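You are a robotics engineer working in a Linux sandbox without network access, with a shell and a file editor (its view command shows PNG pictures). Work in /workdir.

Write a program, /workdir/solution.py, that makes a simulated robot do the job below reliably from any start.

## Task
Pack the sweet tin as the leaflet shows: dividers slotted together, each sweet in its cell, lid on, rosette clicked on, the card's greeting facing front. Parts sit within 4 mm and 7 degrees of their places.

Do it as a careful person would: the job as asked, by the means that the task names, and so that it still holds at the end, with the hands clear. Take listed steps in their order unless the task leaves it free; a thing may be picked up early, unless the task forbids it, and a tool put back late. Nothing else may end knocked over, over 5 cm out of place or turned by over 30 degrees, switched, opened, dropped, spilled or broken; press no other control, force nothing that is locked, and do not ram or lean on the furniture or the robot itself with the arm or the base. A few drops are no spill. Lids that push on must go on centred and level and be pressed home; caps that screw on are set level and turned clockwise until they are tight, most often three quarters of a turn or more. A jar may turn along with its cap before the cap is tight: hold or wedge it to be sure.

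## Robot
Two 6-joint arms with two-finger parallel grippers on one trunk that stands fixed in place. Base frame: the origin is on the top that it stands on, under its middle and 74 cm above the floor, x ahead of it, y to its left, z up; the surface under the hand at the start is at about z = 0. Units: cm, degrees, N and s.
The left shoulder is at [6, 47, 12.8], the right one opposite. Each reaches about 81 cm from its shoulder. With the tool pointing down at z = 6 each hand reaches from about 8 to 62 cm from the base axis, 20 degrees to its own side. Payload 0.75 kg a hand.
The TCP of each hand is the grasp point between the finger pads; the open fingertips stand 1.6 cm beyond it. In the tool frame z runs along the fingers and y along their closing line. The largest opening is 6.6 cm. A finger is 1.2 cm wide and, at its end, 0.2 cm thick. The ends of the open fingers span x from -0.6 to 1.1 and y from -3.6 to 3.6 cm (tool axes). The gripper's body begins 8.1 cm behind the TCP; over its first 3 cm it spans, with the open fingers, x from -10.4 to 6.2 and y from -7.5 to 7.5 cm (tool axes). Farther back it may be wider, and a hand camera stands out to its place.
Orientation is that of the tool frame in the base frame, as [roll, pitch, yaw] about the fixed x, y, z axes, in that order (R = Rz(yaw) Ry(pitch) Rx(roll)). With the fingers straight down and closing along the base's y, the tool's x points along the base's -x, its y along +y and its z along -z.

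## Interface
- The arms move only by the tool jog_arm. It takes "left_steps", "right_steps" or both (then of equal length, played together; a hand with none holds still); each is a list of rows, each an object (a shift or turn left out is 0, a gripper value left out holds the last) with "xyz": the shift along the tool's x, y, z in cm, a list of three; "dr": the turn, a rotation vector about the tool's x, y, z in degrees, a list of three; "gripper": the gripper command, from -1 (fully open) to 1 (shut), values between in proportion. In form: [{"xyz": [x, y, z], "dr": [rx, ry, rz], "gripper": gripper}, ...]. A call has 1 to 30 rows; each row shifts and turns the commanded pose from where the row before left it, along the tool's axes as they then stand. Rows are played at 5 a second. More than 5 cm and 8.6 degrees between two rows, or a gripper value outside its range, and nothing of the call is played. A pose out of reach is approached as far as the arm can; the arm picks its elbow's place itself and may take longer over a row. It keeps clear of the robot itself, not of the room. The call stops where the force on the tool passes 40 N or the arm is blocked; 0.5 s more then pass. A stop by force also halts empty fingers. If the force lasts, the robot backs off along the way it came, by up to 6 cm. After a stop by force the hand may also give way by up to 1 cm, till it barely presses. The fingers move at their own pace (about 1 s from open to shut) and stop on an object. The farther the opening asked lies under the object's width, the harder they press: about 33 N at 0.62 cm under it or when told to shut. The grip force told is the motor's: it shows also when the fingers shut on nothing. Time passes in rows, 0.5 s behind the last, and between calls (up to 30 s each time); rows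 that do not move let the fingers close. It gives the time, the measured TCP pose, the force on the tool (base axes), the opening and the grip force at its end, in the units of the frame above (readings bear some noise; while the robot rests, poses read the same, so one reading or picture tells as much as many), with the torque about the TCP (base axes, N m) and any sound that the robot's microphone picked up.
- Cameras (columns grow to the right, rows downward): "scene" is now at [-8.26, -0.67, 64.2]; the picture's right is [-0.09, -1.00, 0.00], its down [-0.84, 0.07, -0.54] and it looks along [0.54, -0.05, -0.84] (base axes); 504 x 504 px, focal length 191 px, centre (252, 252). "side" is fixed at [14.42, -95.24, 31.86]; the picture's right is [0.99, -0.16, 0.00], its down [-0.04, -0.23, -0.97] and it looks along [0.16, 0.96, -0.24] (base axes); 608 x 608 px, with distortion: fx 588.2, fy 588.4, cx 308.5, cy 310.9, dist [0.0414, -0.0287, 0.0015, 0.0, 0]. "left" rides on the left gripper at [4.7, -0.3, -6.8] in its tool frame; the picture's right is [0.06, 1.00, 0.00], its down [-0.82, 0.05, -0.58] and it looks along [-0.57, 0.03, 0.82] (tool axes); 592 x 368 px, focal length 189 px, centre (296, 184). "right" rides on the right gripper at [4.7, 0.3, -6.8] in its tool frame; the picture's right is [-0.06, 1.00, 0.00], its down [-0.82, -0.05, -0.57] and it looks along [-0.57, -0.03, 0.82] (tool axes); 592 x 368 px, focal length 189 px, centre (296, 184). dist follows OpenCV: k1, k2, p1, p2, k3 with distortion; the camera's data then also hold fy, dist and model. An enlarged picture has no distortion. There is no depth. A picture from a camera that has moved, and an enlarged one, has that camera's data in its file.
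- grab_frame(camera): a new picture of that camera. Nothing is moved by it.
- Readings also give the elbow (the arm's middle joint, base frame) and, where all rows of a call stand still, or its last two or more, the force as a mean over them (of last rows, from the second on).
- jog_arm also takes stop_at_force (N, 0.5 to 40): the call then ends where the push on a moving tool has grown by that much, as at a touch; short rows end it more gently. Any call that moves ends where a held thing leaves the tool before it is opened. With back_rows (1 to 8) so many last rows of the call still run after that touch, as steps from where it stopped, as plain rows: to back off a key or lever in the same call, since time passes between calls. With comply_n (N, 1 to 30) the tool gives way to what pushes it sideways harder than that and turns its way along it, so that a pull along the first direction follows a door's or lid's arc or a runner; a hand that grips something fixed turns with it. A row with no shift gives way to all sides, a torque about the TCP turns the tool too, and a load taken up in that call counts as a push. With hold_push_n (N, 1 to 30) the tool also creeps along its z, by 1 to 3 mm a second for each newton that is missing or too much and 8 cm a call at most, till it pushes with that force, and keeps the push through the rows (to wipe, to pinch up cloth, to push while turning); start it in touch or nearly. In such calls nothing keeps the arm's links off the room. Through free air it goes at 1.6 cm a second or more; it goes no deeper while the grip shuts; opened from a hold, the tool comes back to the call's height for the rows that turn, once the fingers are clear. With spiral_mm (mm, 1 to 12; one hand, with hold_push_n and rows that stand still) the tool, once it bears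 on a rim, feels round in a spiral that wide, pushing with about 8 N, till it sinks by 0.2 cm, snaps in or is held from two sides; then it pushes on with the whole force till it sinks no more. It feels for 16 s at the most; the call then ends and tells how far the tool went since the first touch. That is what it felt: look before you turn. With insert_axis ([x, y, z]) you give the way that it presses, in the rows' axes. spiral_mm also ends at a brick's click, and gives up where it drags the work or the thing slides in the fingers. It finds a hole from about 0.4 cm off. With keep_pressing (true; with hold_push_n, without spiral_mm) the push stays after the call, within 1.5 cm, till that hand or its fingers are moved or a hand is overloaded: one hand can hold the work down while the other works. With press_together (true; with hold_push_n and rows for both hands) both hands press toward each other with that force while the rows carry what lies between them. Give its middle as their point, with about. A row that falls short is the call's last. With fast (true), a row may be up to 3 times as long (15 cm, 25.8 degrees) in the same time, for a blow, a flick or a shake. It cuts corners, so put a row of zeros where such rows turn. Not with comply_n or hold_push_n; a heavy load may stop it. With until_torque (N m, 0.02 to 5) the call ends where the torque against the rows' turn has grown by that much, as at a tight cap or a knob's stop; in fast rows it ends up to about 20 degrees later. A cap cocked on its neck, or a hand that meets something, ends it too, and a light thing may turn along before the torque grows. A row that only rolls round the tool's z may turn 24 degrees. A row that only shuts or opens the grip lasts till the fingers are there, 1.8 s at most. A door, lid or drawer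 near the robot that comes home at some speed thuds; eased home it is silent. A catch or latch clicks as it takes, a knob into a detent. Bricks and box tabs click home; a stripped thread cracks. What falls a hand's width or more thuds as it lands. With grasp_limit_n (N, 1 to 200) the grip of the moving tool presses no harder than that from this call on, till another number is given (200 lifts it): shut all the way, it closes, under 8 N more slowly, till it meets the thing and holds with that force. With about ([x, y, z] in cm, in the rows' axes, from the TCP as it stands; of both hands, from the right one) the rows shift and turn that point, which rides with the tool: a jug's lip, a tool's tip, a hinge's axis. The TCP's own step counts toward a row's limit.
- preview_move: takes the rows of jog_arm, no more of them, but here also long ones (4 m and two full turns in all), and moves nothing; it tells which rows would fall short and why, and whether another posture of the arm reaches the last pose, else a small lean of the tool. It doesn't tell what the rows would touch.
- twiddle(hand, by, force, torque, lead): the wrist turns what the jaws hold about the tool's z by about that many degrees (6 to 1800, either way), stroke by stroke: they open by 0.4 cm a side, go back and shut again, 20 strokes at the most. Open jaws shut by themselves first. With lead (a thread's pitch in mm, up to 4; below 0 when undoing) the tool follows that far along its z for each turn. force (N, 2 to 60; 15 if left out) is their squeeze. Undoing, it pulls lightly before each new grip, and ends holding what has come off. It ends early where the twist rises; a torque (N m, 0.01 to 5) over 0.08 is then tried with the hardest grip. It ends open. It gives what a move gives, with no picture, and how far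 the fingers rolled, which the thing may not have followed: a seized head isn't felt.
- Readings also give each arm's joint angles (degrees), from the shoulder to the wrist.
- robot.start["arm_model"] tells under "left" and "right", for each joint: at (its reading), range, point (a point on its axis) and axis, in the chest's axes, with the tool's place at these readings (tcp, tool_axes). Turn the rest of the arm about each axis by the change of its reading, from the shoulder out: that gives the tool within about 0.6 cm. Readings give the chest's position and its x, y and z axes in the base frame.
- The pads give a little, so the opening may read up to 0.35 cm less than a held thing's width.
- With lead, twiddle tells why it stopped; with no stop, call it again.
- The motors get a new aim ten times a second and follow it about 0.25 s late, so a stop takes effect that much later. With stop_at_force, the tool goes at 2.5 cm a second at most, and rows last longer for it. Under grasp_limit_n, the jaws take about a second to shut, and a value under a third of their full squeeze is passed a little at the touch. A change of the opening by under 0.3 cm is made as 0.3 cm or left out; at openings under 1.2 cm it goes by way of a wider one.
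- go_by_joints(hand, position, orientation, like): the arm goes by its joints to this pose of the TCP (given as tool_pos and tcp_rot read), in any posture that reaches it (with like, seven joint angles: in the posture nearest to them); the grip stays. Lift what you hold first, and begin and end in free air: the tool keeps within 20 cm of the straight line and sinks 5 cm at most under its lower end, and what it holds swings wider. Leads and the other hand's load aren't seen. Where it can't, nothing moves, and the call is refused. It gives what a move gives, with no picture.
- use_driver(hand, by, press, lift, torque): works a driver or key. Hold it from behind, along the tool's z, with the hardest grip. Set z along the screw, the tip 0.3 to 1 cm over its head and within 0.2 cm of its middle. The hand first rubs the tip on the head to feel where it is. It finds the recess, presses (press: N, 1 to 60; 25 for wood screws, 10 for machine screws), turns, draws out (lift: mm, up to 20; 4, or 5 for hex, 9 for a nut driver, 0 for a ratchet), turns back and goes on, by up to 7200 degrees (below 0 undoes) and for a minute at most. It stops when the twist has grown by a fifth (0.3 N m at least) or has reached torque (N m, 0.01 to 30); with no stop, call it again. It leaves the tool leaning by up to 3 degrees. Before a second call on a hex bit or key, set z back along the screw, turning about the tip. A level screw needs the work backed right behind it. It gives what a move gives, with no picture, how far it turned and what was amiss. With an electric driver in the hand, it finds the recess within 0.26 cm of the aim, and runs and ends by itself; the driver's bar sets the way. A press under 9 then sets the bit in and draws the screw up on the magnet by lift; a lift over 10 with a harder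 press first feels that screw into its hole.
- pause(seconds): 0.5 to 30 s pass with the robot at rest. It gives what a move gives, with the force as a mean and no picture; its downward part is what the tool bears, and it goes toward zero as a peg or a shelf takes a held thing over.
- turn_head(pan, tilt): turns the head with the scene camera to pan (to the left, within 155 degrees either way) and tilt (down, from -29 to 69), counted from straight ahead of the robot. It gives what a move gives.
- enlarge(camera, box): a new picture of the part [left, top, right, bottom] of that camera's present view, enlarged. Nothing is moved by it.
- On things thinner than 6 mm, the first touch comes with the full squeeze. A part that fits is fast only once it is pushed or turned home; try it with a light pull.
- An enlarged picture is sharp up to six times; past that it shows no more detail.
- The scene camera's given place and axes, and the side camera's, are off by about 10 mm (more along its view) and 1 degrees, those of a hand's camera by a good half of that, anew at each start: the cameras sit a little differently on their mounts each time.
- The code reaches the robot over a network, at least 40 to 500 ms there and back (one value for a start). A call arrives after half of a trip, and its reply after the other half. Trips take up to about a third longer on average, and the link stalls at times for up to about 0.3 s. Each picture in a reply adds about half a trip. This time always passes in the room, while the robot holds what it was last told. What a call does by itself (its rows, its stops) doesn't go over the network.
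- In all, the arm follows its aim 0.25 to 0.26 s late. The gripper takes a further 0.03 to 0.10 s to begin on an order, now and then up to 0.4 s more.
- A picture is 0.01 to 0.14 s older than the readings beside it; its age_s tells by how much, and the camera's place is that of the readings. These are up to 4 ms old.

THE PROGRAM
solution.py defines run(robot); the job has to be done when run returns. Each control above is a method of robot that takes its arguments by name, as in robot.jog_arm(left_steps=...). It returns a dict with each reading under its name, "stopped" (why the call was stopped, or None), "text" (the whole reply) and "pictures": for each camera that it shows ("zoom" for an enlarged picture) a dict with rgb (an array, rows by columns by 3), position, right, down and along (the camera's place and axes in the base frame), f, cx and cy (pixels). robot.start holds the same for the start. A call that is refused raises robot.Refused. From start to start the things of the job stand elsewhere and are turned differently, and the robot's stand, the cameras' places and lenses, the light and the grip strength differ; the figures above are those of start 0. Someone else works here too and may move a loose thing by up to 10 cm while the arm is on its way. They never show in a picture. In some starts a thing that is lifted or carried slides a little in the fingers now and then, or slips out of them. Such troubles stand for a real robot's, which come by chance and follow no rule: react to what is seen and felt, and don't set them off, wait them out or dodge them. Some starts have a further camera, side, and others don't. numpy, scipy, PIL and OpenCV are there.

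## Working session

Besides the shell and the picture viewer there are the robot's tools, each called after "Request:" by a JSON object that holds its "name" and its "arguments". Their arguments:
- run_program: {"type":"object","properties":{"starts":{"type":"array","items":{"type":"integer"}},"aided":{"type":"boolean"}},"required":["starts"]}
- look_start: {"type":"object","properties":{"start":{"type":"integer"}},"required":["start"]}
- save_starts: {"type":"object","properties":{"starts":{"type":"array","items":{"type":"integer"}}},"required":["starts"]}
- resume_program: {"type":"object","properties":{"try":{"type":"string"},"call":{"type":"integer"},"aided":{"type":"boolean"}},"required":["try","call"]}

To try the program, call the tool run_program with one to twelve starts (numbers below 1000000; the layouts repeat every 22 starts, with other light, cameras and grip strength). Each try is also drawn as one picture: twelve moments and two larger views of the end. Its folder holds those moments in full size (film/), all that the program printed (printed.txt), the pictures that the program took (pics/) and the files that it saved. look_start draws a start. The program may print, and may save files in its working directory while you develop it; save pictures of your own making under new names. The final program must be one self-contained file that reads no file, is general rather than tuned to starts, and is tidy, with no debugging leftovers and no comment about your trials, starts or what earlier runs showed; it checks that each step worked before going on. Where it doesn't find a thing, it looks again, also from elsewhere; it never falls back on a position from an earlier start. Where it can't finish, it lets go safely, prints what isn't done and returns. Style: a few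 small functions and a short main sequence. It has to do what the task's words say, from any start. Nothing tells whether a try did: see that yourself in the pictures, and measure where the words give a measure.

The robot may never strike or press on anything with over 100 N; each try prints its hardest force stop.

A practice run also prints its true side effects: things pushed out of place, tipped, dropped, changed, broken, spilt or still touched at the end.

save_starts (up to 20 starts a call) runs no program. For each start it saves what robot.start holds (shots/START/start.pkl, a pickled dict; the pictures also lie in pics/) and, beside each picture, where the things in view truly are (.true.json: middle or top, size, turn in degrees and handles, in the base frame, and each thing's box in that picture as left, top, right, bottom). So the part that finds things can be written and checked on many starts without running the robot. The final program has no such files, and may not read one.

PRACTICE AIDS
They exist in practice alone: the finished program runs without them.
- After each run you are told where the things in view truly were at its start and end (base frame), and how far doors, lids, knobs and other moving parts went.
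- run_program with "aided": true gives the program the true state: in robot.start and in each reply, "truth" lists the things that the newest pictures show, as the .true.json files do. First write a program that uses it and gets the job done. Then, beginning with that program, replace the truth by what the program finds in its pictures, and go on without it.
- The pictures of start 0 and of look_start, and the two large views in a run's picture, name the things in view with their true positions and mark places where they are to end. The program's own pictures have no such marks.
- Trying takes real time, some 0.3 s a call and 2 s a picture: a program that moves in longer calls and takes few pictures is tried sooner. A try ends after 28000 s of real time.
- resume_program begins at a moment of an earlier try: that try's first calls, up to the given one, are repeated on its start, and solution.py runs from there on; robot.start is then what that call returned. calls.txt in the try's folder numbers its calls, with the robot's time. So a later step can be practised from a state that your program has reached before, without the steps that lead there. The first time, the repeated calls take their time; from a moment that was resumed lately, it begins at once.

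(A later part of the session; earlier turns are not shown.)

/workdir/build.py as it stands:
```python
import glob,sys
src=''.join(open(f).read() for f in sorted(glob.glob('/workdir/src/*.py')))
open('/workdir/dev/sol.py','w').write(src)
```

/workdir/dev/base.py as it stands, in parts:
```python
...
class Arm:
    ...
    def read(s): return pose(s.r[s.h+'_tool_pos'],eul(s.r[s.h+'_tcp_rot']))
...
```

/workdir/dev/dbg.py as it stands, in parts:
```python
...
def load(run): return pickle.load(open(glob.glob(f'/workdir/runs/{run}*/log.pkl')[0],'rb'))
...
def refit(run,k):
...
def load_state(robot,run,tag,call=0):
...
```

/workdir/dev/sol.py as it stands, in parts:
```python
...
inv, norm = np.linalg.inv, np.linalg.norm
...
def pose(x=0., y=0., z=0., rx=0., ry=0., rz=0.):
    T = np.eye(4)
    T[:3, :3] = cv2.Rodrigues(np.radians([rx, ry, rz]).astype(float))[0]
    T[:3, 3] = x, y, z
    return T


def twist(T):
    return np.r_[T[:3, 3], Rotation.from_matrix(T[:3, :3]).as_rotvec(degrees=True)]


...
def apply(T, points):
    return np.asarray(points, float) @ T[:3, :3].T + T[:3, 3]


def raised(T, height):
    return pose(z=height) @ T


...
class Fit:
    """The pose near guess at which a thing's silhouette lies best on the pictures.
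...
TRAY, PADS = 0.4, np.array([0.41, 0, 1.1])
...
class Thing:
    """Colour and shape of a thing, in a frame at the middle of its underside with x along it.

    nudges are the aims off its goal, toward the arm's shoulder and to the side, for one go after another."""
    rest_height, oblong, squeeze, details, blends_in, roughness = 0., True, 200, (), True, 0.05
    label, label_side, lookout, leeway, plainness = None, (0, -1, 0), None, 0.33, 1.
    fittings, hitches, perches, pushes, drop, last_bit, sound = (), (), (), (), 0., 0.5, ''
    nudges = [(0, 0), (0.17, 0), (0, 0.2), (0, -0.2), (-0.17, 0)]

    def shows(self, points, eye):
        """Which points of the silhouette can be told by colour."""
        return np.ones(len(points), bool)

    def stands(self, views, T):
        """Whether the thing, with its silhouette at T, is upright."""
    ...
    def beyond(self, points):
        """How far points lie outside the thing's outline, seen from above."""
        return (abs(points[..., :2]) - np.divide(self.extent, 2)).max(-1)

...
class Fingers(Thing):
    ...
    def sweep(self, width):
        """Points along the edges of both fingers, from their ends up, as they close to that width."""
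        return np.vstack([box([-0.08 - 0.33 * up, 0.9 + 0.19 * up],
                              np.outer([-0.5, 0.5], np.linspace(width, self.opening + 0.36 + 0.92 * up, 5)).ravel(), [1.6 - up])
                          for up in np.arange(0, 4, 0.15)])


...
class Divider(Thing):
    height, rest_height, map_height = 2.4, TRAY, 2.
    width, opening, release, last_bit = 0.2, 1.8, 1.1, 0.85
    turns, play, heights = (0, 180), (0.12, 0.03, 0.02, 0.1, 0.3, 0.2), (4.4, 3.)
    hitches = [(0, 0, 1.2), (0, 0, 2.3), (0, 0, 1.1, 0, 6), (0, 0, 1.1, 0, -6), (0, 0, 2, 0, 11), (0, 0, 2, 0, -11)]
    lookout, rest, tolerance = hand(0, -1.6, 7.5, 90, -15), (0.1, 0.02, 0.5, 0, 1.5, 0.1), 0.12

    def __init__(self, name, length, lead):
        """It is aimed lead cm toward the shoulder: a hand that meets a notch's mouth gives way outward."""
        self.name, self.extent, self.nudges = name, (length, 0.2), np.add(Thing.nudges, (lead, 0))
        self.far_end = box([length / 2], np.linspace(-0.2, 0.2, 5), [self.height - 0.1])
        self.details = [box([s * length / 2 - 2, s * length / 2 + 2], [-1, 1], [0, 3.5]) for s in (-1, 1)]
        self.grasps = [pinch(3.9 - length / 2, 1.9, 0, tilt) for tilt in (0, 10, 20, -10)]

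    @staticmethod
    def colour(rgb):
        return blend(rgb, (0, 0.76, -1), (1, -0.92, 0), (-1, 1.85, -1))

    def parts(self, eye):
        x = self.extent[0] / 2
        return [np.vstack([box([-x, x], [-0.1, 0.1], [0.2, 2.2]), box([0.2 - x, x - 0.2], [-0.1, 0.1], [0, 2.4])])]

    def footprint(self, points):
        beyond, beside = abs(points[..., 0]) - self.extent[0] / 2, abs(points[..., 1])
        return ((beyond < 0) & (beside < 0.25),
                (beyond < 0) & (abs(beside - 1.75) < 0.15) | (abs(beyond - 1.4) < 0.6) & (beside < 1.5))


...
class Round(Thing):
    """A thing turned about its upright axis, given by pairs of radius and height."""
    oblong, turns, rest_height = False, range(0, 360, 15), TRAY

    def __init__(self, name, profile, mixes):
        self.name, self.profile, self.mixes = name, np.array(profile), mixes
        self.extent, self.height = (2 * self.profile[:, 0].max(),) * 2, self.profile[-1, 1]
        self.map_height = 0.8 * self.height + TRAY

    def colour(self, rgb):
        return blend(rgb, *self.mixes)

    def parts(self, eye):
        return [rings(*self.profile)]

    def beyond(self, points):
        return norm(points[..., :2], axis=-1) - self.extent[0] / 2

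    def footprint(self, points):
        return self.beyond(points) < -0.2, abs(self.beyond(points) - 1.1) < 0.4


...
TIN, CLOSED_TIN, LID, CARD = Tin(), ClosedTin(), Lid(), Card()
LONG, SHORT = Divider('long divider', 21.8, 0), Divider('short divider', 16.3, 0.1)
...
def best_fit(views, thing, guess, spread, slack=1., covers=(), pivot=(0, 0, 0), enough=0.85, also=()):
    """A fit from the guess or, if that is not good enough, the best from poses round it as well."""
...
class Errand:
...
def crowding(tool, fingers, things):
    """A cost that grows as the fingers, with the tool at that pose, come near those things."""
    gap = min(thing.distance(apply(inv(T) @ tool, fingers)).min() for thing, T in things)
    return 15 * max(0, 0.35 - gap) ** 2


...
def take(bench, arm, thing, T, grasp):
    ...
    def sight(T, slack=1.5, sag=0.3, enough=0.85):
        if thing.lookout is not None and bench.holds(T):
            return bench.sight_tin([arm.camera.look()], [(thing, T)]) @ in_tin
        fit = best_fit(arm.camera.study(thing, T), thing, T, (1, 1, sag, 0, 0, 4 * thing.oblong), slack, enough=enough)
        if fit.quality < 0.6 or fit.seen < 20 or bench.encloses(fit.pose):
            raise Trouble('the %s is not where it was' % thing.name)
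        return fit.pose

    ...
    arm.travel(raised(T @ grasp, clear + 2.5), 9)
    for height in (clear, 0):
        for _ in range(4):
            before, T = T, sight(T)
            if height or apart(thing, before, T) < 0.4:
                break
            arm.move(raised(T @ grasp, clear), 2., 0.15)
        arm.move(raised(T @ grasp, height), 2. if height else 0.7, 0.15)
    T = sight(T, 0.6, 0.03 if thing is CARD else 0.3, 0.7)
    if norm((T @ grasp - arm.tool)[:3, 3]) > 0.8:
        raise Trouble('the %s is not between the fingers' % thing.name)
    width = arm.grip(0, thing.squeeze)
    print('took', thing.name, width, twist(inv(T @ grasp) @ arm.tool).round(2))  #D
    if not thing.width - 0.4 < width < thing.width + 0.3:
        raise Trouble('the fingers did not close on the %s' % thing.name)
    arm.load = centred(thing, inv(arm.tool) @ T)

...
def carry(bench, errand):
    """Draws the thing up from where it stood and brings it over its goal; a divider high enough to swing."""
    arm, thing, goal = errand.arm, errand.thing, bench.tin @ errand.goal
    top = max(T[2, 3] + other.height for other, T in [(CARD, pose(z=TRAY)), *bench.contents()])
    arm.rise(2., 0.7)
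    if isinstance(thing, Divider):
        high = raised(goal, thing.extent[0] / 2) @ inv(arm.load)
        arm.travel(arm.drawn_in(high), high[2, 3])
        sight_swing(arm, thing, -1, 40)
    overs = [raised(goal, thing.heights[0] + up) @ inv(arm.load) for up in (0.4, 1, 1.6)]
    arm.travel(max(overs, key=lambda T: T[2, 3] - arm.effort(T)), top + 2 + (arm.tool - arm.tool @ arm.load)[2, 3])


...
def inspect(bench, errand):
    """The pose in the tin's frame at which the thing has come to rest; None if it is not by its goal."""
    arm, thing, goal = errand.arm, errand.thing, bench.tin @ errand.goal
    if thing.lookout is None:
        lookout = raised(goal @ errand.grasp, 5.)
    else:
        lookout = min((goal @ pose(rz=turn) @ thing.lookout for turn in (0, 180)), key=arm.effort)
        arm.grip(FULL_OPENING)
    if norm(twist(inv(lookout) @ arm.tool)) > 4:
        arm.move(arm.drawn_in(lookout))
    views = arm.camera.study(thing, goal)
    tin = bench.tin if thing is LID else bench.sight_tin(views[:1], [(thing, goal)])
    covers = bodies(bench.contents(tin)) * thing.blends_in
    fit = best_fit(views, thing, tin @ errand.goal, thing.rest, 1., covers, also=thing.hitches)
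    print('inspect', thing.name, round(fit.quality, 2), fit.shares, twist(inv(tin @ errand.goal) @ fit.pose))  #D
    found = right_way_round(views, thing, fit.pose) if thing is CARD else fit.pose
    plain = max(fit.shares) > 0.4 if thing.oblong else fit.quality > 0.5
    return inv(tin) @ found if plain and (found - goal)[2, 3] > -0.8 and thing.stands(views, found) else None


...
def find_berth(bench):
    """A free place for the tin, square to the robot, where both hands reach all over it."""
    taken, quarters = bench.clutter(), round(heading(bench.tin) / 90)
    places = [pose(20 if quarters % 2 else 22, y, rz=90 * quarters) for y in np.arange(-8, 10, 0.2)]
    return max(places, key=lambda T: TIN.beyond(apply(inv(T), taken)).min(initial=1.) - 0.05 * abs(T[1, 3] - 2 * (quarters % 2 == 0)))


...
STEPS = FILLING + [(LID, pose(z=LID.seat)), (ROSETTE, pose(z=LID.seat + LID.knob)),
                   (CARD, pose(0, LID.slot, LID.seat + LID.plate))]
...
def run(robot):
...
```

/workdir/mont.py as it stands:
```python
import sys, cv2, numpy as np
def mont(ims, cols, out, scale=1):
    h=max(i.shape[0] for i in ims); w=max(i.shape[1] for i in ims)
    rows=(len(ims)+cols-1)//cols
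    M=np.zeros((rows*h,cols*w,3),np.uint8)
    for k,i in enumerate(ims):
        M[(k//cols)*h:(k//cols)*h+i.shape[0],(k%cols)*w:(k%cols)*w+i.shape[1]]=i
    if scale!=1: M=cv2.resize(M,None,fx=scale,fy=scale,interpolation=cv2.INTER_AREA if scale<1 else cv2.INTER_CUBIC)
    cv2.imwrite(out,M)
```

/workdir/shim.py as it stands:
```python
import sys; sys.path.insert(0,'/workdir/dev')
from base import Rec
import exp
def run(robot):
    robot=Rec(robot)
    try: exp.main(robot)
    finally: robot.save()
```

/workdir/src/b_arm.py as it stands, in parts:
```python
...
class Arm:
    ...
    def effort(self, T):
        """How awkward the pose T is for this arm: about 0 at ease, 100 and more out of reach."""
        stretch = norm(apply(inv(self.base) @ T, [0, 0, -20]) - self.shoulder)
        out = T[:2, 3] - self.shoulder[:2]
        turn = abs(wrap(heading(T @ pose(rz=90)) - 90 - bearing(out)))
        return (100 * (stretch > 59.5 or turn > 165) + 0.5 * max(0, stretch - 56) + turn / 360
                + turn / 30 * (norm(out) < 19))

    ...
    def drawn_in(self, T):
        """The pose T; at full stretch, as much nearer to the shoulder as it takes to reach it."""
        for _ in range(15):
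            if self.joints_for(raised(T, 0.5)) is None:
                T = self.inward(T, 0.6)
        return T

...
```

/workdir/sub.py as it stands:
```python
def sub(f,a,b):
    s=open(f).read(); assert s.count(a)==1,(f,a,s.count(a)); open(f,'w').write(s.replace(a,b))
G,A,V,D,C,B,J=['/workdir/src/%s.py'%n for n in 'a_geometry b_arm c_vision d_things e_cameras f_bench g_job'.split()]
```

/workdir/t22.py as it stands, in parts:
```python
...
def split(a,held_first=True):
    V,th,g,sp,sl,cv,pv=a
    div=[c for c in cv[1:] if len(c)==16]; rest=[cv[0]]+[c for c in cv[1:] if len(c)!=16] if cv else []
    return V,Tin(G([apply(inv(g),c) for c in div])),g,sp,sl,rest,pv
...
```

View /workdir/v/a.png

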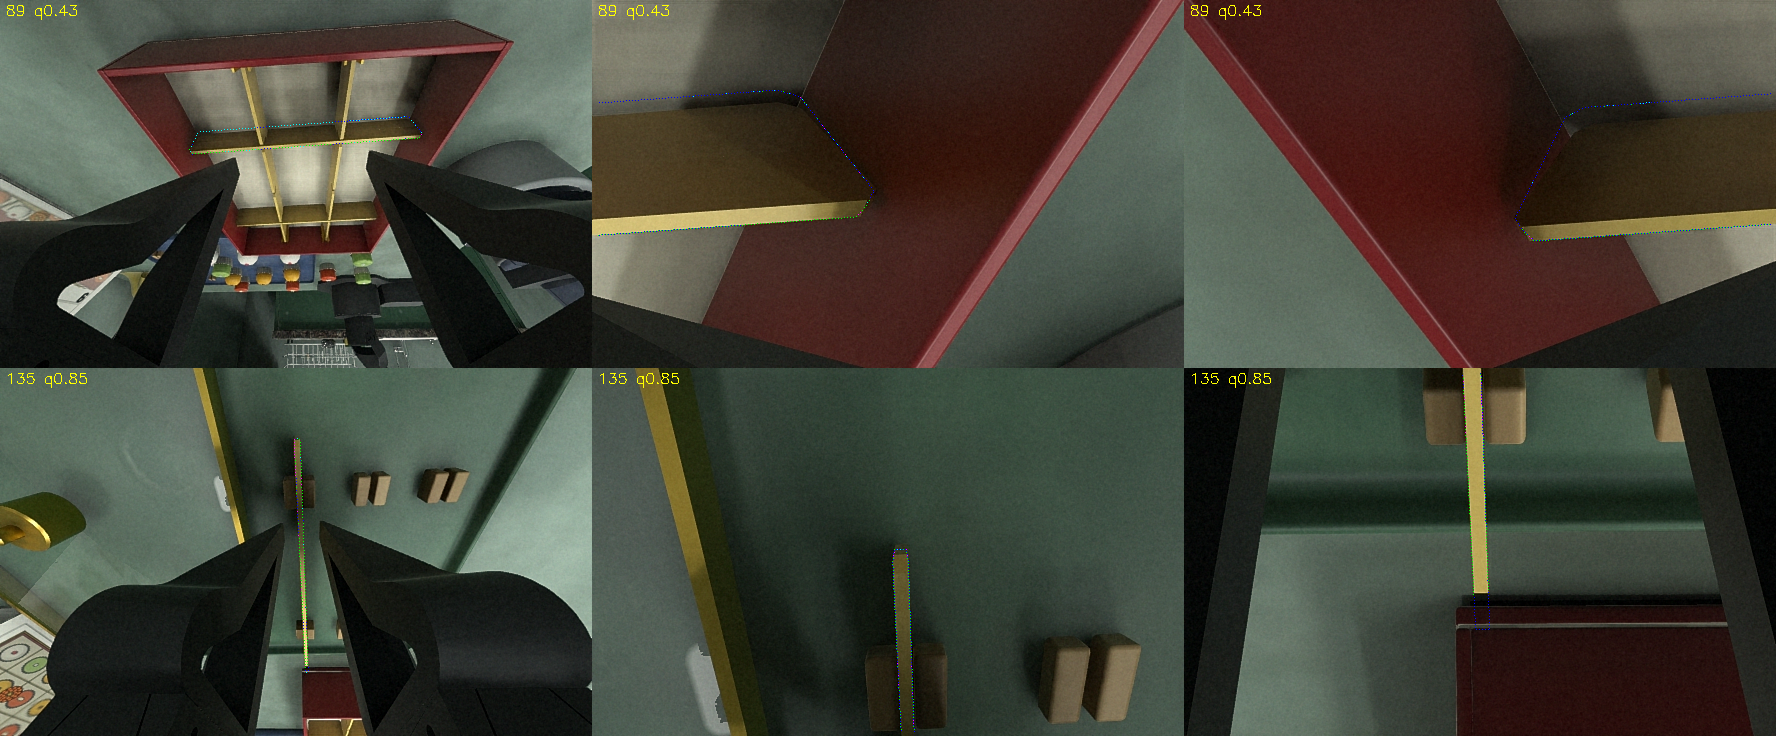

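```bash
cd /workdir; cat > t24.py <<'E'
import sys; sys.path.insert(0,'/workdir/dev')
from dbg import *
import re
for f in sorted(glob.glob('/workdir/runs/05[23]_*/printed.txt')):
    L=open(f).read().split('\n'); run=f.split('/')[-2]; out=[]
    for i,l in enumerate(L):
        if l.startswith('inspect') and 'divider' in l:
            k=int(re.match(r'\s*#(\d+)',L[i-1]).group(1))
            V,th,g,sp,sl,cv,pv=refit(run,k)
            if float(l.split()[3])>0.6: continue
            a=best_fit(V,th,g,sp,sl,cv,also=th.hitches)
            b=[best_fit(V[:1],th,g@pose(y=s),sp,sl,cv,also=th.hitches) for s in (-2.7,2.7)]
            c=best_fit(V,th,g,(0.1,0.02,0.5,1.5,1.5,0.1),sl,cv,(0,0,2.),also=th.hitches)
            print(run,k,a.shares,twist(inv(g)@a.pose),'| roll',c.shares,twist(inv(g)@c.pose),'| absent',[x.shares for x in b],flush=True)
E
python t24.py
```

```text
052_start112 83 [0.61 0.54] [-0.04 -0.09 -0.01 -0.   -0.32  0.01] | roll [0.61 0.53] [-0.04 -0.1  -0.02 -0.32 -0.32  0.01] | absent [array([0.  , 0.15]), array([0., 0.])]
052_start118 81 [0.58 0.51] [ 0.05 -0.02 -0.01 -0.    0.22  0.  ] | roll [0.6  0.49] [ 0.05 -0.02 -0.01 -0.2   0.17 -0.03] | absent [array([0.  , 0.14]), array([0., 0.])]
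052_start124 83 [0.54 0.5 ] [ 0.07 -0.08 -0.01 -0.    0.19 -0.1 ] | roll [0.59 0.53] [ 0.06 -0.08 -0.02 -0.19  0.13 -0.15] | absent [array([0.  , 0.14]), array([0.  , 0.07])]
052_start128 147 [0.33 0.47] [ 0.22  0.11  0.26  0.   -0.11 -0.23] | roll [0.33 0.48] [ 0.35  0.07  0.4   0.91  0.2  -0.01] | absent [array([0., 0.]), array([0., 0.])]
052_start129 81 [0.4  0.58] [ 0.03 -0.1  -0.03 -0.   -0.26  0.03] | roll [0.41 0.58] [ 0.03 -0.11 -0.04 -0.43 -0.31 -0.01] | absent [array([0.  , 0.11]), array([0., 0.])]
052_start130 81 [0.37 0.64] [ 0.05 -0.1  -0.03 -0.    0.4  -0.01] | roll [0.41 0.67] [ 0.05 -0.1  -0.04 -0.53  0.33 -0.06] | absent [array([0.  , 0.12]), array([0., 0.])]
052_start131 88 [0.28 0.66] [-0.1  -0.09 -0.06 -0.   -0.04  0.16] | roll [0.25 0.65] [-0.1  -0.09 -0.07 -0.32  0.    0.2 ] | absent [array([0.  , 0.12]), array([0., 0.])]
052_start132 84 [0.36 0.58] [ 0.01 -0.11 -0.05 -0.   -0.01  0.06] | roll [0.35 0.6 ] [ 0.01 -0.12 -0.07 -0.66 -0.07  0.02] | absent [array([0.  , 0.11]), array([0., 0.])]
053_start128 87 [0.33 0.42] [ 0.2   0.12  0.21  0.    0.27 -0.2 ] | roll [0.33 0.42] [ 0.33  0.05  0.37  1.    0.31 -0.17] | absent [array([0., 0.]), array([0., 0.])]
053_start131 98 [0.25 0.72] [-0.04 -0.1  -0.04 -0.   -0.23  0.01] | roll [0.26 0.71] [-0.03 -0.1  -0.06 -0.53 -0.21  0.03] | absent [array([0.  , 0.12]), array([0., 0.])]
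053_start133 89 [0.4  0.42] [-0.17  0.02 -0.02  0.   -1.63  0.03] | roll [0.62 0.68] [-0.15  0.24 -0.02  5.28 -1.24  0.46] | absent [array([0.  , 0.11]), array([0.  , 0.12])]
053_start133 122 [0.41 0.43] [-0.17  0.01 -0.02  0.   -1.74 -0.04] | roll [0.53 0.68] [-0.16  0.24 -0.02  5.37 -1.27  0.49] | absent [array([0.  , 0.11]), array([0.07, 0.08])]
053_start134 87 [0.65 0.51] [ 0.1  -0.1  -0.04 -0.   -0.02  0.1 ] | roll [0.34 0.65] [ 0.24 -0.01 -0.22 -1.33 -0.18 -0.04] | absent [array([0.  , 0.15]), array([0., 0.])]
053_start136 83 [0.38 0.68] [ 0.04 -0.07 -0.02 -0.   -0.05  0.13] | roll [0.38 0.7 ] [ 0.04 -0.07 -0.03 -0.27 -0.08  0.1 ] | absent [array([0.  , 0.15]), array([0., 0.])]
053_start137 97 [0.26 0.56] [ 0.03  0.1   0.04  0.   -0.47  0.06] | roll [0.23 0.54] [ 0.12  0.03  0.16  0.68 -0.44  0.09] | absent [array([0.  , 0.11]), array([0., 0.])]
053_start138 83 [0.31 0.76] [ 0.02 -0.09 -0.03 -0.    0.26  0.05] | roll [0.24 0.75] [ 0.02 -0.08 -0.05 -0.46  0.16 -0.03] | absent [array([0.  , 0.14]), array([0.  , 0.07])]
```

```bash
cd /workdir; cat > t25.py <<'E'
import sys; sys.path.insert(0,'/workdir/dev')
from dbg import *
import re
for f in sorted(glob.glob('/workdir/runs/05[23]_*/printed.txt')):
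    L=open(f).read().split('\n'); run=f.split('/')[-2]
    for i,l in enumerate(L):
        if l.startswith('took') and 'divider' in l:
            k=int(re.match(r'\s*#(\d+)',L[i-1]).group(1))
            g=pickle.load(open(f[:-11]+f'fits/{k}.pkl','rb'))[2]
            d=np.array(L[i-1].split('[')[1][:-1].split(),float); w=L[i-1].split()[4]
            sw=[x for x in L[i:i+3] if x.startswith('swing')]
            ins=[x for x in L[i:i+40] if x.startswith('inspect')][:1]
            dn=[x for x in L[i:i+25] if x.startswith('down')][:3]
            print(run[:3],run[9:],k,l[5:10],'z0 %.2f'%g[2,3],w,'dx %.2f dz %.2f'%(d[0],d[2]),sw[:1],[x.split()[-1] for x in dn])
E
python t25.py
```

```text
052 112 34 long  z0 0.64 w0.81 dx -0.00 dz -0.01 ['swing -0.5'] ['-1.2]', '1.6]']
052 112 44 long  z0 0.63 w0.85 dx -0.02 dz -0.01 ['swing -1.0'] ['-1.3]', '0.9]']
052 112 64 short z0 0.37 w0.61 dx 0.03 dz 0.44 ['swing 2.0'] ['-1.5]', '2.7]']
052 112 76 short z0 0.31 w0.79 dx 0.07 dz -0.05 ['swing -0.5'] ['-0.6]', '0.0]']
052 112 86 short z0 0.28 w0.85 dx 0.02 dz -0.06 ['swing -0.5'] ['-0.1]', '0.3]']
052 118 34 long  z0 0.67 w0.87 dx 0.02 dz 0.02 ['swing -0.5'] ['0.2]', '-1.4]']
052 118 44 long  z0 0.68 w0.86 dx 0.03 dz 0.02 ['swing -0.5'] ['0.1]', '0.1]']
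052 118 64 short z0 0.43 w0.85 dx 0.03 dz 0.01 ['swing -0.5'] ['-0.4]', '0.6]']
052 118 74 short z0 0.84 w0.73 dx 0.03 dz -0.08 ['swing 1.5'] ['-0.1]', '4.1]']
052 118 84 short z0 0.37 w0.82 dx 0.01 dz -0.04 ['swing -0.5'] ['-2.1]', '0.5]']
052 124 34 long  z0 0.66 w0.49 dx -0.03 dz -0.00 ['swing -0.5'] ['-2.7]', '-2.2]']
052 124 46 long  z0 0.69 w0.54 dx -0.06 dz 0.03 ['swing -0.5'] ['-0.5]', '-1.6]']
052 124 66 short z0 0.50 w0.74 dx -0.02 dz -0.05 ['swing -0.5'] ['1.0]', '0.9]']
052 124 76 short z0 0.44 w0.77 dx 0.01 dz -0.00 ['swing -0.5'] ['-1.0]', '-1.5]']
052 124 86 short z0 0.40 w0.79 dx 0.02 dz 0.01 ['swing -0.5'] ['-1.7]', '-0.7]']
052 128 67 long  z0 0.25 w0.87 dx 0.07 dz 0.01 ['swing -0.5'] ['-1.4]', '-1.9]']
052 128 93 long  z0 0.24 w0.87 dx 0.01 dz 0.01 ['swing -0.5'] ['-1.5]', '-1.3]']
052 128 114 short z0 0.58 w0.73 dx 0.23 dz -0.13 ['swing 7.5'] ['-1.1]', '7.3]']
052 128 133 short z0 0.55 w0.73 dx -0.14 dz 0.03 ['swing -0.5'] ['0.3]', '11.8]', '-1.5]']
052 128 150 short z0 0.54 w0.70 dx -0.04 dz -0.06 ['swing 4.0'] ['0.6]', '9.6]']
052 128 173 short z0 0.00 n389 dx 0.07 dz 0.07 ['swing -0.5'] ['-1.3]', '8.5]', '-1.8]']
052 129 34 long  z0 0.78 w0.80 dx 0.02 dz 0.01 ['swing -0.5'] ['-2.0]', '5.3]']
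052 129 44 long  z0 0.82 w0.86 dx -0.03 dz -0.01 ['swing -0.5'] ['-1.3]', '-1.7]']
052 129 64 short z0 0.32 w0.73 dx -0.00 dz 0.01 ['swing -0.5'] ['-1.3]', '0.4]']
052 129 74 short z0 0.28 w0.72 dx 0.00 dz 0.01 ['swing -0.5'] ['0.0]', '1.6]']
052 129 84 short z0 0.26 w0.74 dx -0.01 dz -0.04 ['swing -0.5'] ['-0.8]', '-0.1]']
052 130 34 long  z0 0.67 w0.83 dx 0.01 dz -0.00 ['swing -0.5'] ['-0.9]', '5.0]']
052 130 44 long  z0 0.69 w0.86 dx -0.03 dz 0.02 ['swing -0.5'] ['-0.2]', '-0.6]']
052 130 64 short z0 0.57 w0.52 dx 0.11 dz -0.08 ['swing -0.5'] ['-1.4]', '-1.2]']
052 130 74 short z0 0.54 w0.77 dx -0.11 dz 0.02 ['swing -1.0'] ['0.6]', '-2.5]']
052 130 84 short z0 0.61 w0.74 dx -0.03 dz -0.03 ['swing -0.5'] ['0.8]', '3.3]']
052 131 34 long  z0 0.46 w0.70 dx 0.32 dz -0.07 ['swing -0.5'] ['0.7]', '-2.1]']
052 131 48 long  z0 0.47 w0.63 dx 0.30 dz -0.07 ['swing 5.5'] ['-0.9]', '-1.6]']
052 131 71 short z0 0.45 w0.76 dx 0.01 dz 0.02 ['swing -0.5'] ['-3.6]', '1.0]']
052 131 81 short z0 0.43 w0.74 dx 0.06 dz -0.02 ['swing -0.5'] ['-1.8]', '-2.6]']
052 131 91 short z0 0.41 w0.75 dx 0.02 dz 0.02 ['swing 2.5'] ['-1.2]', '-1.0]']
052 132 34 long  z0 0.89 w0.85 dx -0.04 dz -0.01 ['swing 2.0'] ['-1.1]', '1.7]']
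052 132 47 long  z0 0.91 w0.86 dx 0.00 dz -0.02 ['swing -0.0'] ['-2.2]', '0.5]']
052 132 67 short z0 0.64 w0.60 dx 0.00 dz -0.05 ['swing -0.5'] ['-0.1]', '0.4]']
052 132 77 short z0 0.63 w0.82 dx 0.00 dz 0.00 ['swing -0.5'] ['-1.5]', '-0.6]']
052 132 87 short z0 0.65 w0.75 dx -0.05 dz -0.06 ['swing -0.5'] ['-0.5]', '-0.6]']
053 128 34 long  z0 0.24 w0.75 dx -0.01 dz -0.01 ['swing -0.5'] ['-0.5]', '-0.5]']
053 128 46 long  z0 0.26 w0.71 dx -0.01 dz -0.03 ['swing -0.5'] ['-0.7]', '-1.3]']
053 128 66 short z0 0.47 w0.73 dx 0.03 dz -0.02 ['swing 7.0'] ['-2.8]', '-2.1]']
053 128 78 short z0 0.46 w0.73 dx -0.02 dz 0.02 ['swing 2.0'] ['-0.2]', '-0.4]']
053 128 90 short z0 0.47 w0.73 dx -0.02 dz 0.01 ['swing -0.5'] ['-1.1]', '0.0]']
053 131 34 long  z0 0.56 w0.34 dx 0.05 dz -0.02 ['swing 4.5'] ['-1.3]', '2.3]']
053 131 48 long  z0 0.62 w0.33 dx 0.10 dz -0.09 ['swing 4.5'] ['-1.0]', '-1.1]']
053 131 70 short z0 0.44 w0.66 dx 0.03 dz -0.00 ['swing -0.5'] ['-2.3]', '2.5]', '1.2]']
053 131 91 short z0 0.44 w0.74 dx -0.02 dz 0.01 ['swing -0.5'] ['-0.5]', '0.4]']
053 131 101 short z0 0.42 w0.68 dx 0.02 dz 0.00 ['swing -0.5'] ['-1.5]', '-1.5]']
053 133 34 long  z0 0.29 w0.61 dx -0.01 dz -0.01 ['swing 2.0'] ['-1.2]', '-1.4]']
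053 133 48 long  z0 0.33 w0.72 dx 0.00 dz -0.02 ['swing -0.5'] ['-2.5]', '0.1]']
053 133 68 short z0 0.46 w0.40 dx -0.01 dz 0.57 ['swing 6.5'] ['0.4]', '1.1]']
053 133 80 short z0 0.43 w0.39 dx -0.03 dz 0.50 ['swing 2.0'] ['-2.6]', '2.7]']
053 133 135 short z0 0.34 w0.37 dx -0.08 dz 0.57 ['swing 5.5'] ['-1.3]', '2.9]']
053 134 34 long  z0 0.58 w0.76 dx -0.09 dz -0.03 ['swing 1.5'] ['-1.1]', '1.4]']
053 134 46 long  z0 0.58 w0.82 dx 0.03 dz -0.01 ['swing -0.5'] ['-0.8]', '-0.2]']
053 134 66 short z0 0.32 w0.39 dx -0.03 dz 0.72 ['swing 7.0'] ['0.0]', '4.4]']
053 134 78 short z0 0.28 w0.78 dx -0.11 dz 0.06 ['swing 2.0'] ['0.9]', '1.4]']
053 134 90 short z0 0.28 w0.77 dx 0.02 dz -0.03 ['swing 4.5'] ['-1.6]', '-1.1]']
053 135 34 long  z0 0.41 w0.61 dx -0.08 dz -0.01 ['swing -0.5'] ['-1.5]', '-0.4]']
053 135 44 long  z0 0.43 w0.72 dx -0.01 dz -0.04 ['swing -0.5'] ['-2.6]', '1.0]']
053 135 64 short z0 0.56 w0.68 dx 0.06 dz 0.04 ['swing -0.5'] ['-1.4]', '-0.9]']
053 135 74 short z0 0.63 w0.85 dx -0.01 dz -0.02 ['swing -0.5'] ['-1.6]', '-1.2]']
053 135 84 short z0 0.64 w0.83 dx -0.01 dz 0.02 ['swing -1.0'] ['0.0]', '-0.4]']
053 136 34 long  z0 0.89 w0.90 dx -0.01 dz 0.01 ['swing -0.5'] ['-1.4]', '-0.7]']
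053 136 44 long  z0 0.99 w0.91 dx -0.01 dz -0.03 ['swing -1.0'] ['0.4]', '-0.8]']
053 136 66 short z0 0.58 w0.77 dx 0.03 dz -0.02 ['swing -0.5'] ['-0.2]', '1.4]']
053 136 76 short z0 0.56 w0.80 dx 0.12 dz -0.03 ['swing 0.0'] ['-0.8]', '-0.6]']
053 136 86 short z0 0.52 w0.80 dx -0.10 dz 0.03 ['swing -0.5'] ['-0.8]', '-0.1]']
053 137 34 long  z0 0.88 w0.74 dx -0.03 dz -0.00 ['swing -0.5'] ['-0.6]', '0.1]']
053 137 44 long  z0 0.92 w0.72 dx -0.07 dz -0.02 ['swing -0.5'] ['-1.6]', '3.0]']
053 137 78 short z0 0.44 w0.68 dx 0.02 dz -0.02 ['swing -0.5'] ['-1.5]', '0.2]']
053 137 88 short z0 0.44 w0.43 dx -0.09 dz 0.83 ['swing 3.5'] ['-0.5]', '6.3]']
053 137 100 short z0 0.39 w0.67 dx 0.02 dz -0.03 ['swing -0.5'] ['-0.5]', '2.7]']
053 138 34 long  z0 0.40 w0.74 dx 0.01 dz -0.04 ['swing -0.5'] ['-1.7]', '-0.8]']
053 138 46 long  z0 0.35 w0.70 dx -0.07 dz 0.03 ['swing -0.5'] ['0.1]', '8.3]']
053 138 66 short z0 0.43 w0.76 dx -0.08 dz 0.02 ['swing -0.5'] ['-0.7]', '-0.2]']
053 138 76 short z0 0.51 w0.61 dx 0.00 dz -0.10 ['swing -0.5'] ['-2.2]', '0.4]']
053 138 86 short z0 0.45 w0.70 dx 0.00 dz 0.02 ['swing -0.5'] ['-1.1]', '-0.3]']
```

```bash
cd /workdir; grep -B5 "not between" runs/053_start137/printed.txt | cut -c1-150; cat > t26.py <<'E'
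import sys; sys.path.insert(0,'/workdir/dev')
from dbg import *
for run,k in [('052_start112',64),('053_start133',68),('053_start133',80),('053_start133',135),('053_start134',66),('053_start137',88),('053_start137',66),('052_start131',34),('052_start131',48),('053_start131',34),('053_start131',48),('052_start128',114)]:
    V,th,g,sp,sl,cv,pv=refit(run,k)
    a=Fit(V,th,g,sp,sl); b=best_fit(V,th,g,(1,1,0.03,0,0,4),sl,enough=.7)
    print(run,k,th.name,a.quality.round(2),a.shares,twist(inv(g)@a.pose)[:3],'|',b.quality.round(2),b.shares,twist(inv(g)@b.pose)[:3])
E
python t26.py
```

```text
  #54 scene short divider q0.92 n260 [ 25.12 -29.67   0.59  89.43]
plan short divider right 4.17 [ 25.12 -29.67   0.59   0.     0.    89.43] [19.97  1.34  0.6   0.    0.   -0.08] [ 0. -0.  0.]
  #62 short divider q0.78 w0.73 n384 d [-0.04 -0.02 -0.07  0.    0.    0.1 ]
  #63 short divider q0.75 w0.69 n404 d [ 0.05 -0.02 -0.1  -0.    0.    0.01]
  #64 short divider q0.75 w0.46 n464 d [ 0.01 -0.01  0.76  0.   -0.   -0.05]
TROUBLE the short divider is not between the fingers
052_start112 64 short divider 0.82 [0.66 0.81] [ 0.03 -0.02  0.44] | 0.85 [0.81 0.83] [ 0.02 -0.02  0.07]
053_start133 68 short divider 0.79 [0.36 0.82] [-0.01 -0.02  0.57] | 0.83 [0.74 0.8 ] [ 0.03 -0.02  0.06]
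053_start133 80 short divider 0.8 [0.42 0.81] [-0.03 -0.04  0.46] | 0.85 [0.79 0.82] [-0.   -0.04  0.01]
053_start133 135 short divider 0.75 [0.08 0.81] [-0.14  0.    0.5 ] | 0.87 [0.5  0.86] [-0.05  0.    0.09]
053_start134 66 short divider 0.72 [0.42 0.74] [-0.03 -0.    0.72] | 0.72 [0.79 0.68] [0.01 0.01 0.02]
053_start137 88 short divider 0.74 [0.4  0.76] [-0.09  0.    0.83] | 0.78 [0.79 0.74] [-0.06  0.    0.05]
053_start137 66 short divider 0.93 [0.85 0.88] [ 0.02 -0.1   0.11] | 0.93 [0.85 0.88] [-0.03 -0.16  0.02]
052_start131 34 long divider 0.73 [0.25 0.76] [ 0.99 -0.01 -0.26] | 0.75 [0.7  0.73] [ 0.33  0.   -0.07]
052_start131 48 long divider 0.64 [0.7  0.61] [ 0.33  0.03 -0.08] | 0.7 [0.7  0.67] [-0.19  0.04  0.07]
053_start131 34 long divider 0.75 [0.42 0.76] [ 0.04  0.01 -0.02] | 0.76 [0.41 0.78] [ 0.05  0.01 -0.02]
053_start131 48 long divider 0.78 [0.33 0.81] [ 0.1   0.01 -0.09] | 0.83 [0.69 0.81] [ 0.04  0.02 -0.07]
052_start128 114 short divider 0.82 [0.73 0.79] [ 0.25  0.02 -0.14] | 0.8 [0.73 0.77] [-0.12  0.03 -0.  ]
```

```bash
cd /workdir; python - <<'E'
from sub import *
sub(B,"T = sight(T, 0.6, 0.03 if thing is CARD else 0.3, 0.7)","T = sight(T, 0.6, 0.03 if thing.width < 1 else 0.3, 0.7)")
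sub(B,"    plain = max(fit.shares) > 0.4 if thing.oblong else fit.quality > 0.5\n","    plain = (max(fit.shares) if thing.oblong else fit.quality) > thing.least_seen\n")
sub(D,"    label, label_side, lookout, leeway, plainness = None, (0, -1, 0), None, 0.33, 1.\n","    label, label_side, lookout, leeway, plainness, least_seen = None, (0, -1, 0), None, 0.33, 1., 0.4\n")
sub(D,"    width, opening, release, last_bit = 0.2, 1.8, 1.1, 0.85\n","    width, opening, release, last_bit, least_seen = 0.2, 1.8, 1.1, 0.85, 0.28\n")
sub(D,"    oblong, turns, rest_height = False, range(0, 360, 15), TRAY\n","    oblong, turns, rest_height, least_seen = False, range(0, 360, 15), TRAY, 0.5\n")
sub(B,"    overs = [raised(goal, thing.heights[0] + up) @ inv(arm.load) for up in (0.4, 1, 1.6)]\n","    overs = [arm.drawn_in(raised(goal, thing.heights[0] + up) @ inv(arm.load)) for up in (0.4, 1, 1.6)]\n")
E
python build.py; cat > t27.py <<'E'
import sys; sys.path.insert(0,'/workdir/dev')
from dbg import *
b=load_state(None,'053_start135','s19')
def stretch(arm,T): return norm(apply(inv(arm.base)@T,[0,0,-20])-arm.shoulder)
for y in (2.8,2,1,0,-1):
    tin=pose(22.2,y); print('y',y); out=[]
    packed=[]
    for thing,place in STEPS:
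        arm=b.arms[0] if thing is LONG or isinstance(thing,Sweet) else b.arms[1]
        inside=[(TIN,tin)]+[(t,tin@p) for t,p in packed]
        sw=Fingers(thing.width+thing.release).sweep(thing.width); best=[]
        for g in thing.grasps:
            for turn in thing.turns:
                T=tin@place@pose(rz=turn); e=arm.effort(raised(T@g,thing.heights[0]))
                if e<100:
                    near=[(o,P) for o,P in inside if o is TIN or 1<norm((P-T)[:2,3])<14]
                    best.append((e+crowding(T@g,sw,near)+norm(g[:2,2])+2*apply(g,PADS)[2],stretch(arm,raised(T@g,thing.heights[0]))))
        c,s=min(best) if best else (np.inf,0)
        out.append('%s %.1f/%.0f'%(thing.name[:3],c,s)); packed.append((thing,place))
    print('  ',' '.join(out))
E
python t27.py
```

```text
y 2.8
   lon 4.0/44 lon 4.0/49 sho 3.8/50 sho 3.9/53 sho 3.9/51 car 5.6/47 car 5.8/49 car 5.3/48 bes 5.4/47 bes 5.3/50 bes 5.4/53 pis 5.3/43 pis 5.5/52 pis 5.4/55 coc 5.3/45 coc 5.9/47 coc 6.0/49 lid 4.0/56 ros 2.0/56 car inf/0
y 2
   lon 4.0/45 lon 4.0/50 sho 3.8/49 sho 3.9/53 sho 3.9/51 car 5.6/48 car 5.8/50 car 5.3/49 bes 5.4/48 bes 5.3/50 bes 5.4/54 pis 5.3/44 pis 5.5/52 pis 5.4/55 coc 5.3/46 coc 5.9/48 coc 6.0/50 lid 4.1/55 ros 1.8/56 car 9.3/59
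y 1
   lon 4.0/46 lon 4.0/51 sho 3.8/48 sho 3.9/52 sho 3.9/50 car 5.6/49 car 5.8/50 car 5.3/50 bes 5.4/49 bes 5.3/51 bes 5.4/55 pis 5.3/45 pis 5.5/53 pis 5.5/56 coc 5.3/46 coc 5.9/49 coc 6.0/51 lid 4.1/54 ros 1.8/55 car 8.8/58
y 0
   lon 4.0/47 lon 4.0/52 sho 3.8/48 sho 3.9/51 sho 3.9/49 car 5.6/50 car 5.8/51 car 5.3/51 bes 5.4/50 bes 5.3/52 bes 5.4/56 pis 5.3/46 pis 5.5/54 pis 5.5/54 coc 5.3/47 coc 5.9/50 coc 6.0/52 lid 4.1/53 ros 1.8/54 car 8.4/57
y -1
   lon 4.0/48 lon 4.0/53 sho 3.8/47 sho 3.9/50 sho 3.9/48 car 5.6/51 car 5.8/52 car 5.3/52 bes 5.4/51 bes 5.3/53 bes 5.5/53 pis 5.3/47 pis 5.5/55 pis 5.5/55 coc 5.3/48 coc 5.9/51 coc 6.0/52 lid 4.1/52 ros 1.8/53 car 7.9/56
```

```bash
cd /workdir; python - <<'E'
from sub import *
sub(J,"TIN.beyond(apply(inv(T), taken)).min(initial=1.) - 0.05 * abs(T[1, 3] - 2 * (quarters % 2 == 0)))","TIN.beyond(apply(inv(T), taken)).min(initial=1.) - 0.05 * abs(T[1, 3]))")
E
python build.py; cp shim.py solution.py; cat src/fb_strays.py
```

```text
# ---------------------------------------------------------------- sweets that have tumbled

def tipped(T):
    return np.degrees(np.arccos(np.clip(T[2, 2], -1, 1)))


def slanted_grasps(arm, middle, rolls=(0,)):
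    """Tool poses within the arm's reach, from all round and at any slant, that have that point between the pads."""
    poses = [pose(*middle) @ pinch(0, 0, yaw, tilt, roll)
             for yaw in range(0, 360, 15) for tilt in (-35, -20, 0, 15, 28) for roll in rolls]
    return [T for T in poses if arm.effort(T) + arm.effort(raised(T, 6)) < 100]


def look_round(bench, arm, spot):
    """Close pictures of a spot from three sides."""
    bench.park(but=arm)
    arm.grip(FULL_OPENING)
    views = []
    for yaw in bearing(spot - arm.shoulder) + np.array([-100, 0, 100]):
        stations = [pose(*spot[:2], rz=yaw) @ hand(-back, 0, 11, 0, tilt) for back, tilt in ((5, 0), (3, -15))]
        for T in filter(arm.reaches, stations):
            arm.travel(T, 11)
            arm.camera.look()
            views.append(arm.camera.zoom(spot + box([-4, 4], [-4, 4], [0])))
            break
    return views


def find_stray(bench, sweet, things):
    """The nearer arm and the lie of such a sweet that is not among the known things; None if none shows."""

    def lie_at(views, near):
        return lie(views, sweet, near, TIN.floor * bench.holds(pose(*near)), things)

    last = max(bench.arms, key=lambda arm: arm.last_held[0]).last_held[1]
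    patches = search(bench.views, sweet, *TABLE, [(T, (4, 4)) for other, T in things if other is sweet], most=12, least=0.05)
    spots = [apply(T, [0, 0, 2.3]) for T in patches if T[0, 3] < max(45, last[0] + 6)][:7]
    spots += list(apply(bench.tin, box([-8.25, -2.75, 2.75, 8.25], [-5.5, 0, 5.5], [2.5]))) * (bench.views is not bench.tiles)
    lies = [lie_at(bench.nearest(spot), spot) for spot in spots]
    print('patches', *['%s %d %.1f;' % (L[:3, 3].round(1), tipped(L), score) for L, score in lies if score > 1.5])  #D
    for _ in range(3):
        L, score = max(lies, key=lambda entry: entry[1] - 0.05 * norm(entry[0][:2, 3] - last[:2]), default=(None, 0))
        if L is None:
            break
        lies = [entry for entry in lies if norm((entry[0] - L)[:2, 3]) > 2 and entry[1] > 1.5]
        arm = min(bench.arms, key=lambda arm: norm(L[:3, 3] - arm.shoulder))
        views = look_round(bench, arm, L[:3, 3]) if score > 1.5 else []
        if views:
            L, score = lie_at(views, L[:3, 3])
            print('stray', sweet.name, len(views), L[:3, 3], tipped(L).round(), L[:3, 2], score.round(1))  #D
            if score > 1.8:
                return arm, L
    return None, None


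def tumbled_grasp(bench, arm, sweet, L, spot, things):
    """For a sweet that lies at L: the tool's pose and opening to take it, and the pose to set it on the spot with."""
    downs, skin, options = slanted_grasps(arm, spot), apply(L, sweet.skin()[0]), []
    near = [(thing, T) for thing, T in things if thing.oblong or norm((T - L)[:2, 3]) < 9]
    in_cell = bench.holds(L) and L[2, 3] < 3.5
    for T in slanted_grasps(arm, L[:3, 3], (0, -12, 12) if in_cell else (0,)):
        across = apply(inv(T), skin)[:, 1]
        T, opening = T @ pose(y=(across.min() + across.max()) / 2), np.ptp(across) + (0.45 if in_cell else 1)
        fingers, upright = Fingers(opening).sweep(np.ptp(across) - 0.2), T[:3, :3].T @ L[:3, 2]
        down = min(downs, key=lambda D: np.degrees(np.arccos(np.clip(D[2, :3] @ upright, -1, 1))) / 40 + 0.01 * norm(D[:3, 1] - T[:3, 1]))
        cost = tipped(down @ inv(T) @ L) / 40 + abs(upright[1]) + arm.effort(T) + arm.effort(down) + bench.wariness(T)
        options += [(cost + 0.6 * up + 2 * crowding(raised(T, up), fingers, near), raised(T, up), opening, down)
                    for up in (0, 0.4, 0.8, 1.2)]
    for cost, T, opening, down in sorted(options, key=lambda option: option[0])[:16]:
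        arm.grip(opening)
        if arm.reaches(raised(T, 6), T, raised(T, 6), raised(down, 6), down):
            print('stand up', round(cost, 2), twist(pose(ry=180) @ T)[3:], apply(T, PADS) - L[:3, 3], round(opening, 1), tipped(down @ inv(T) @ L).round(), spot)  #D
            return T, opening, down
    raise Trouble('no hand can get at the tumbled %s' % sweet.name)


def stand_up(bench, arm, sweet, L, things):
    """Takes a sweet that lies at L and sets it on a free spot, as nearly upright as the wrist can turn it."""
    taken = np.vstack([bench.clutter(), apply(bench.tin, box(np.arange(-11.3, 12), np.arange(-8.5, 9), [0]))])
    spots = box(np.arange(12, 37, 1.5), np.arange(-18, 19, 1.5), [sweet.middle])
    stretch, room = norm(spots - arm.shoulder, axis=1), norm(spots[:, None, :2] - taken[:, :2], axis=-1).min(1)
    spot = spots[np.argmax(np.minimum(room, 7) - 0.1 * stretch - 10 * (stretch > 53))]
    T, opening, down = tumbled_grasp(bench, arm, sweet, L, spot, things)
    bench.tried.append(T)
    arm.move(raised(T, 10.5 - T[2, 3]))
    arm.move(raised(T, 3.5), 2., 0.12)
    arm.move(T, 0.7, 0.15)
    try:
        if not 2.7 < arm.grip(0, sweet.squeeze) < opening - 0.3:
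            raise Trouble('the fingers did not close on the tumbled %s' % sweet.name)
        arm.load = centred(sweet, inv(arm.tool) @ L)
        print('took stray', arm.opening, twist(inv(T) @ arm.tool))  #D
        down = raised(down, 0.15 - apply(down @ arm.load, sweet.skin()[0])[:, 2].min())
        arm.rise(10 - arm.tool[2, 3], 1.)
        arm.move(raised(down, 10 - down[2, 3]), 2.)
        arm.move(down, 1., 0.2)
        arm.load = None
        arm.grip(arm.opening + 0.6)
    finally:
        let_go(arm, sweet)


def recover(bench, sweet):
    """Looks for such a sweet that has gone astray, and stands it up if need be; False if none shows."""
    things = [(TIN, bench.tin), *bench.contents(), *((other, T) for other in SWEETS.values() for T in bench.find(other))]
    arm, L = find_stray(bench, sweet, things)
    if L is None:
        return False
    if tipped(L) < 18 and L[2, 3] < 3.2:
        bench.loose[sweet].append(pose(*L[:2, 3], TIN.floor if bench.holds(L) else TRAY))
    else:
        stand_up(bench, arm, sweet, L, things)
        bench.survey()
    return True
```

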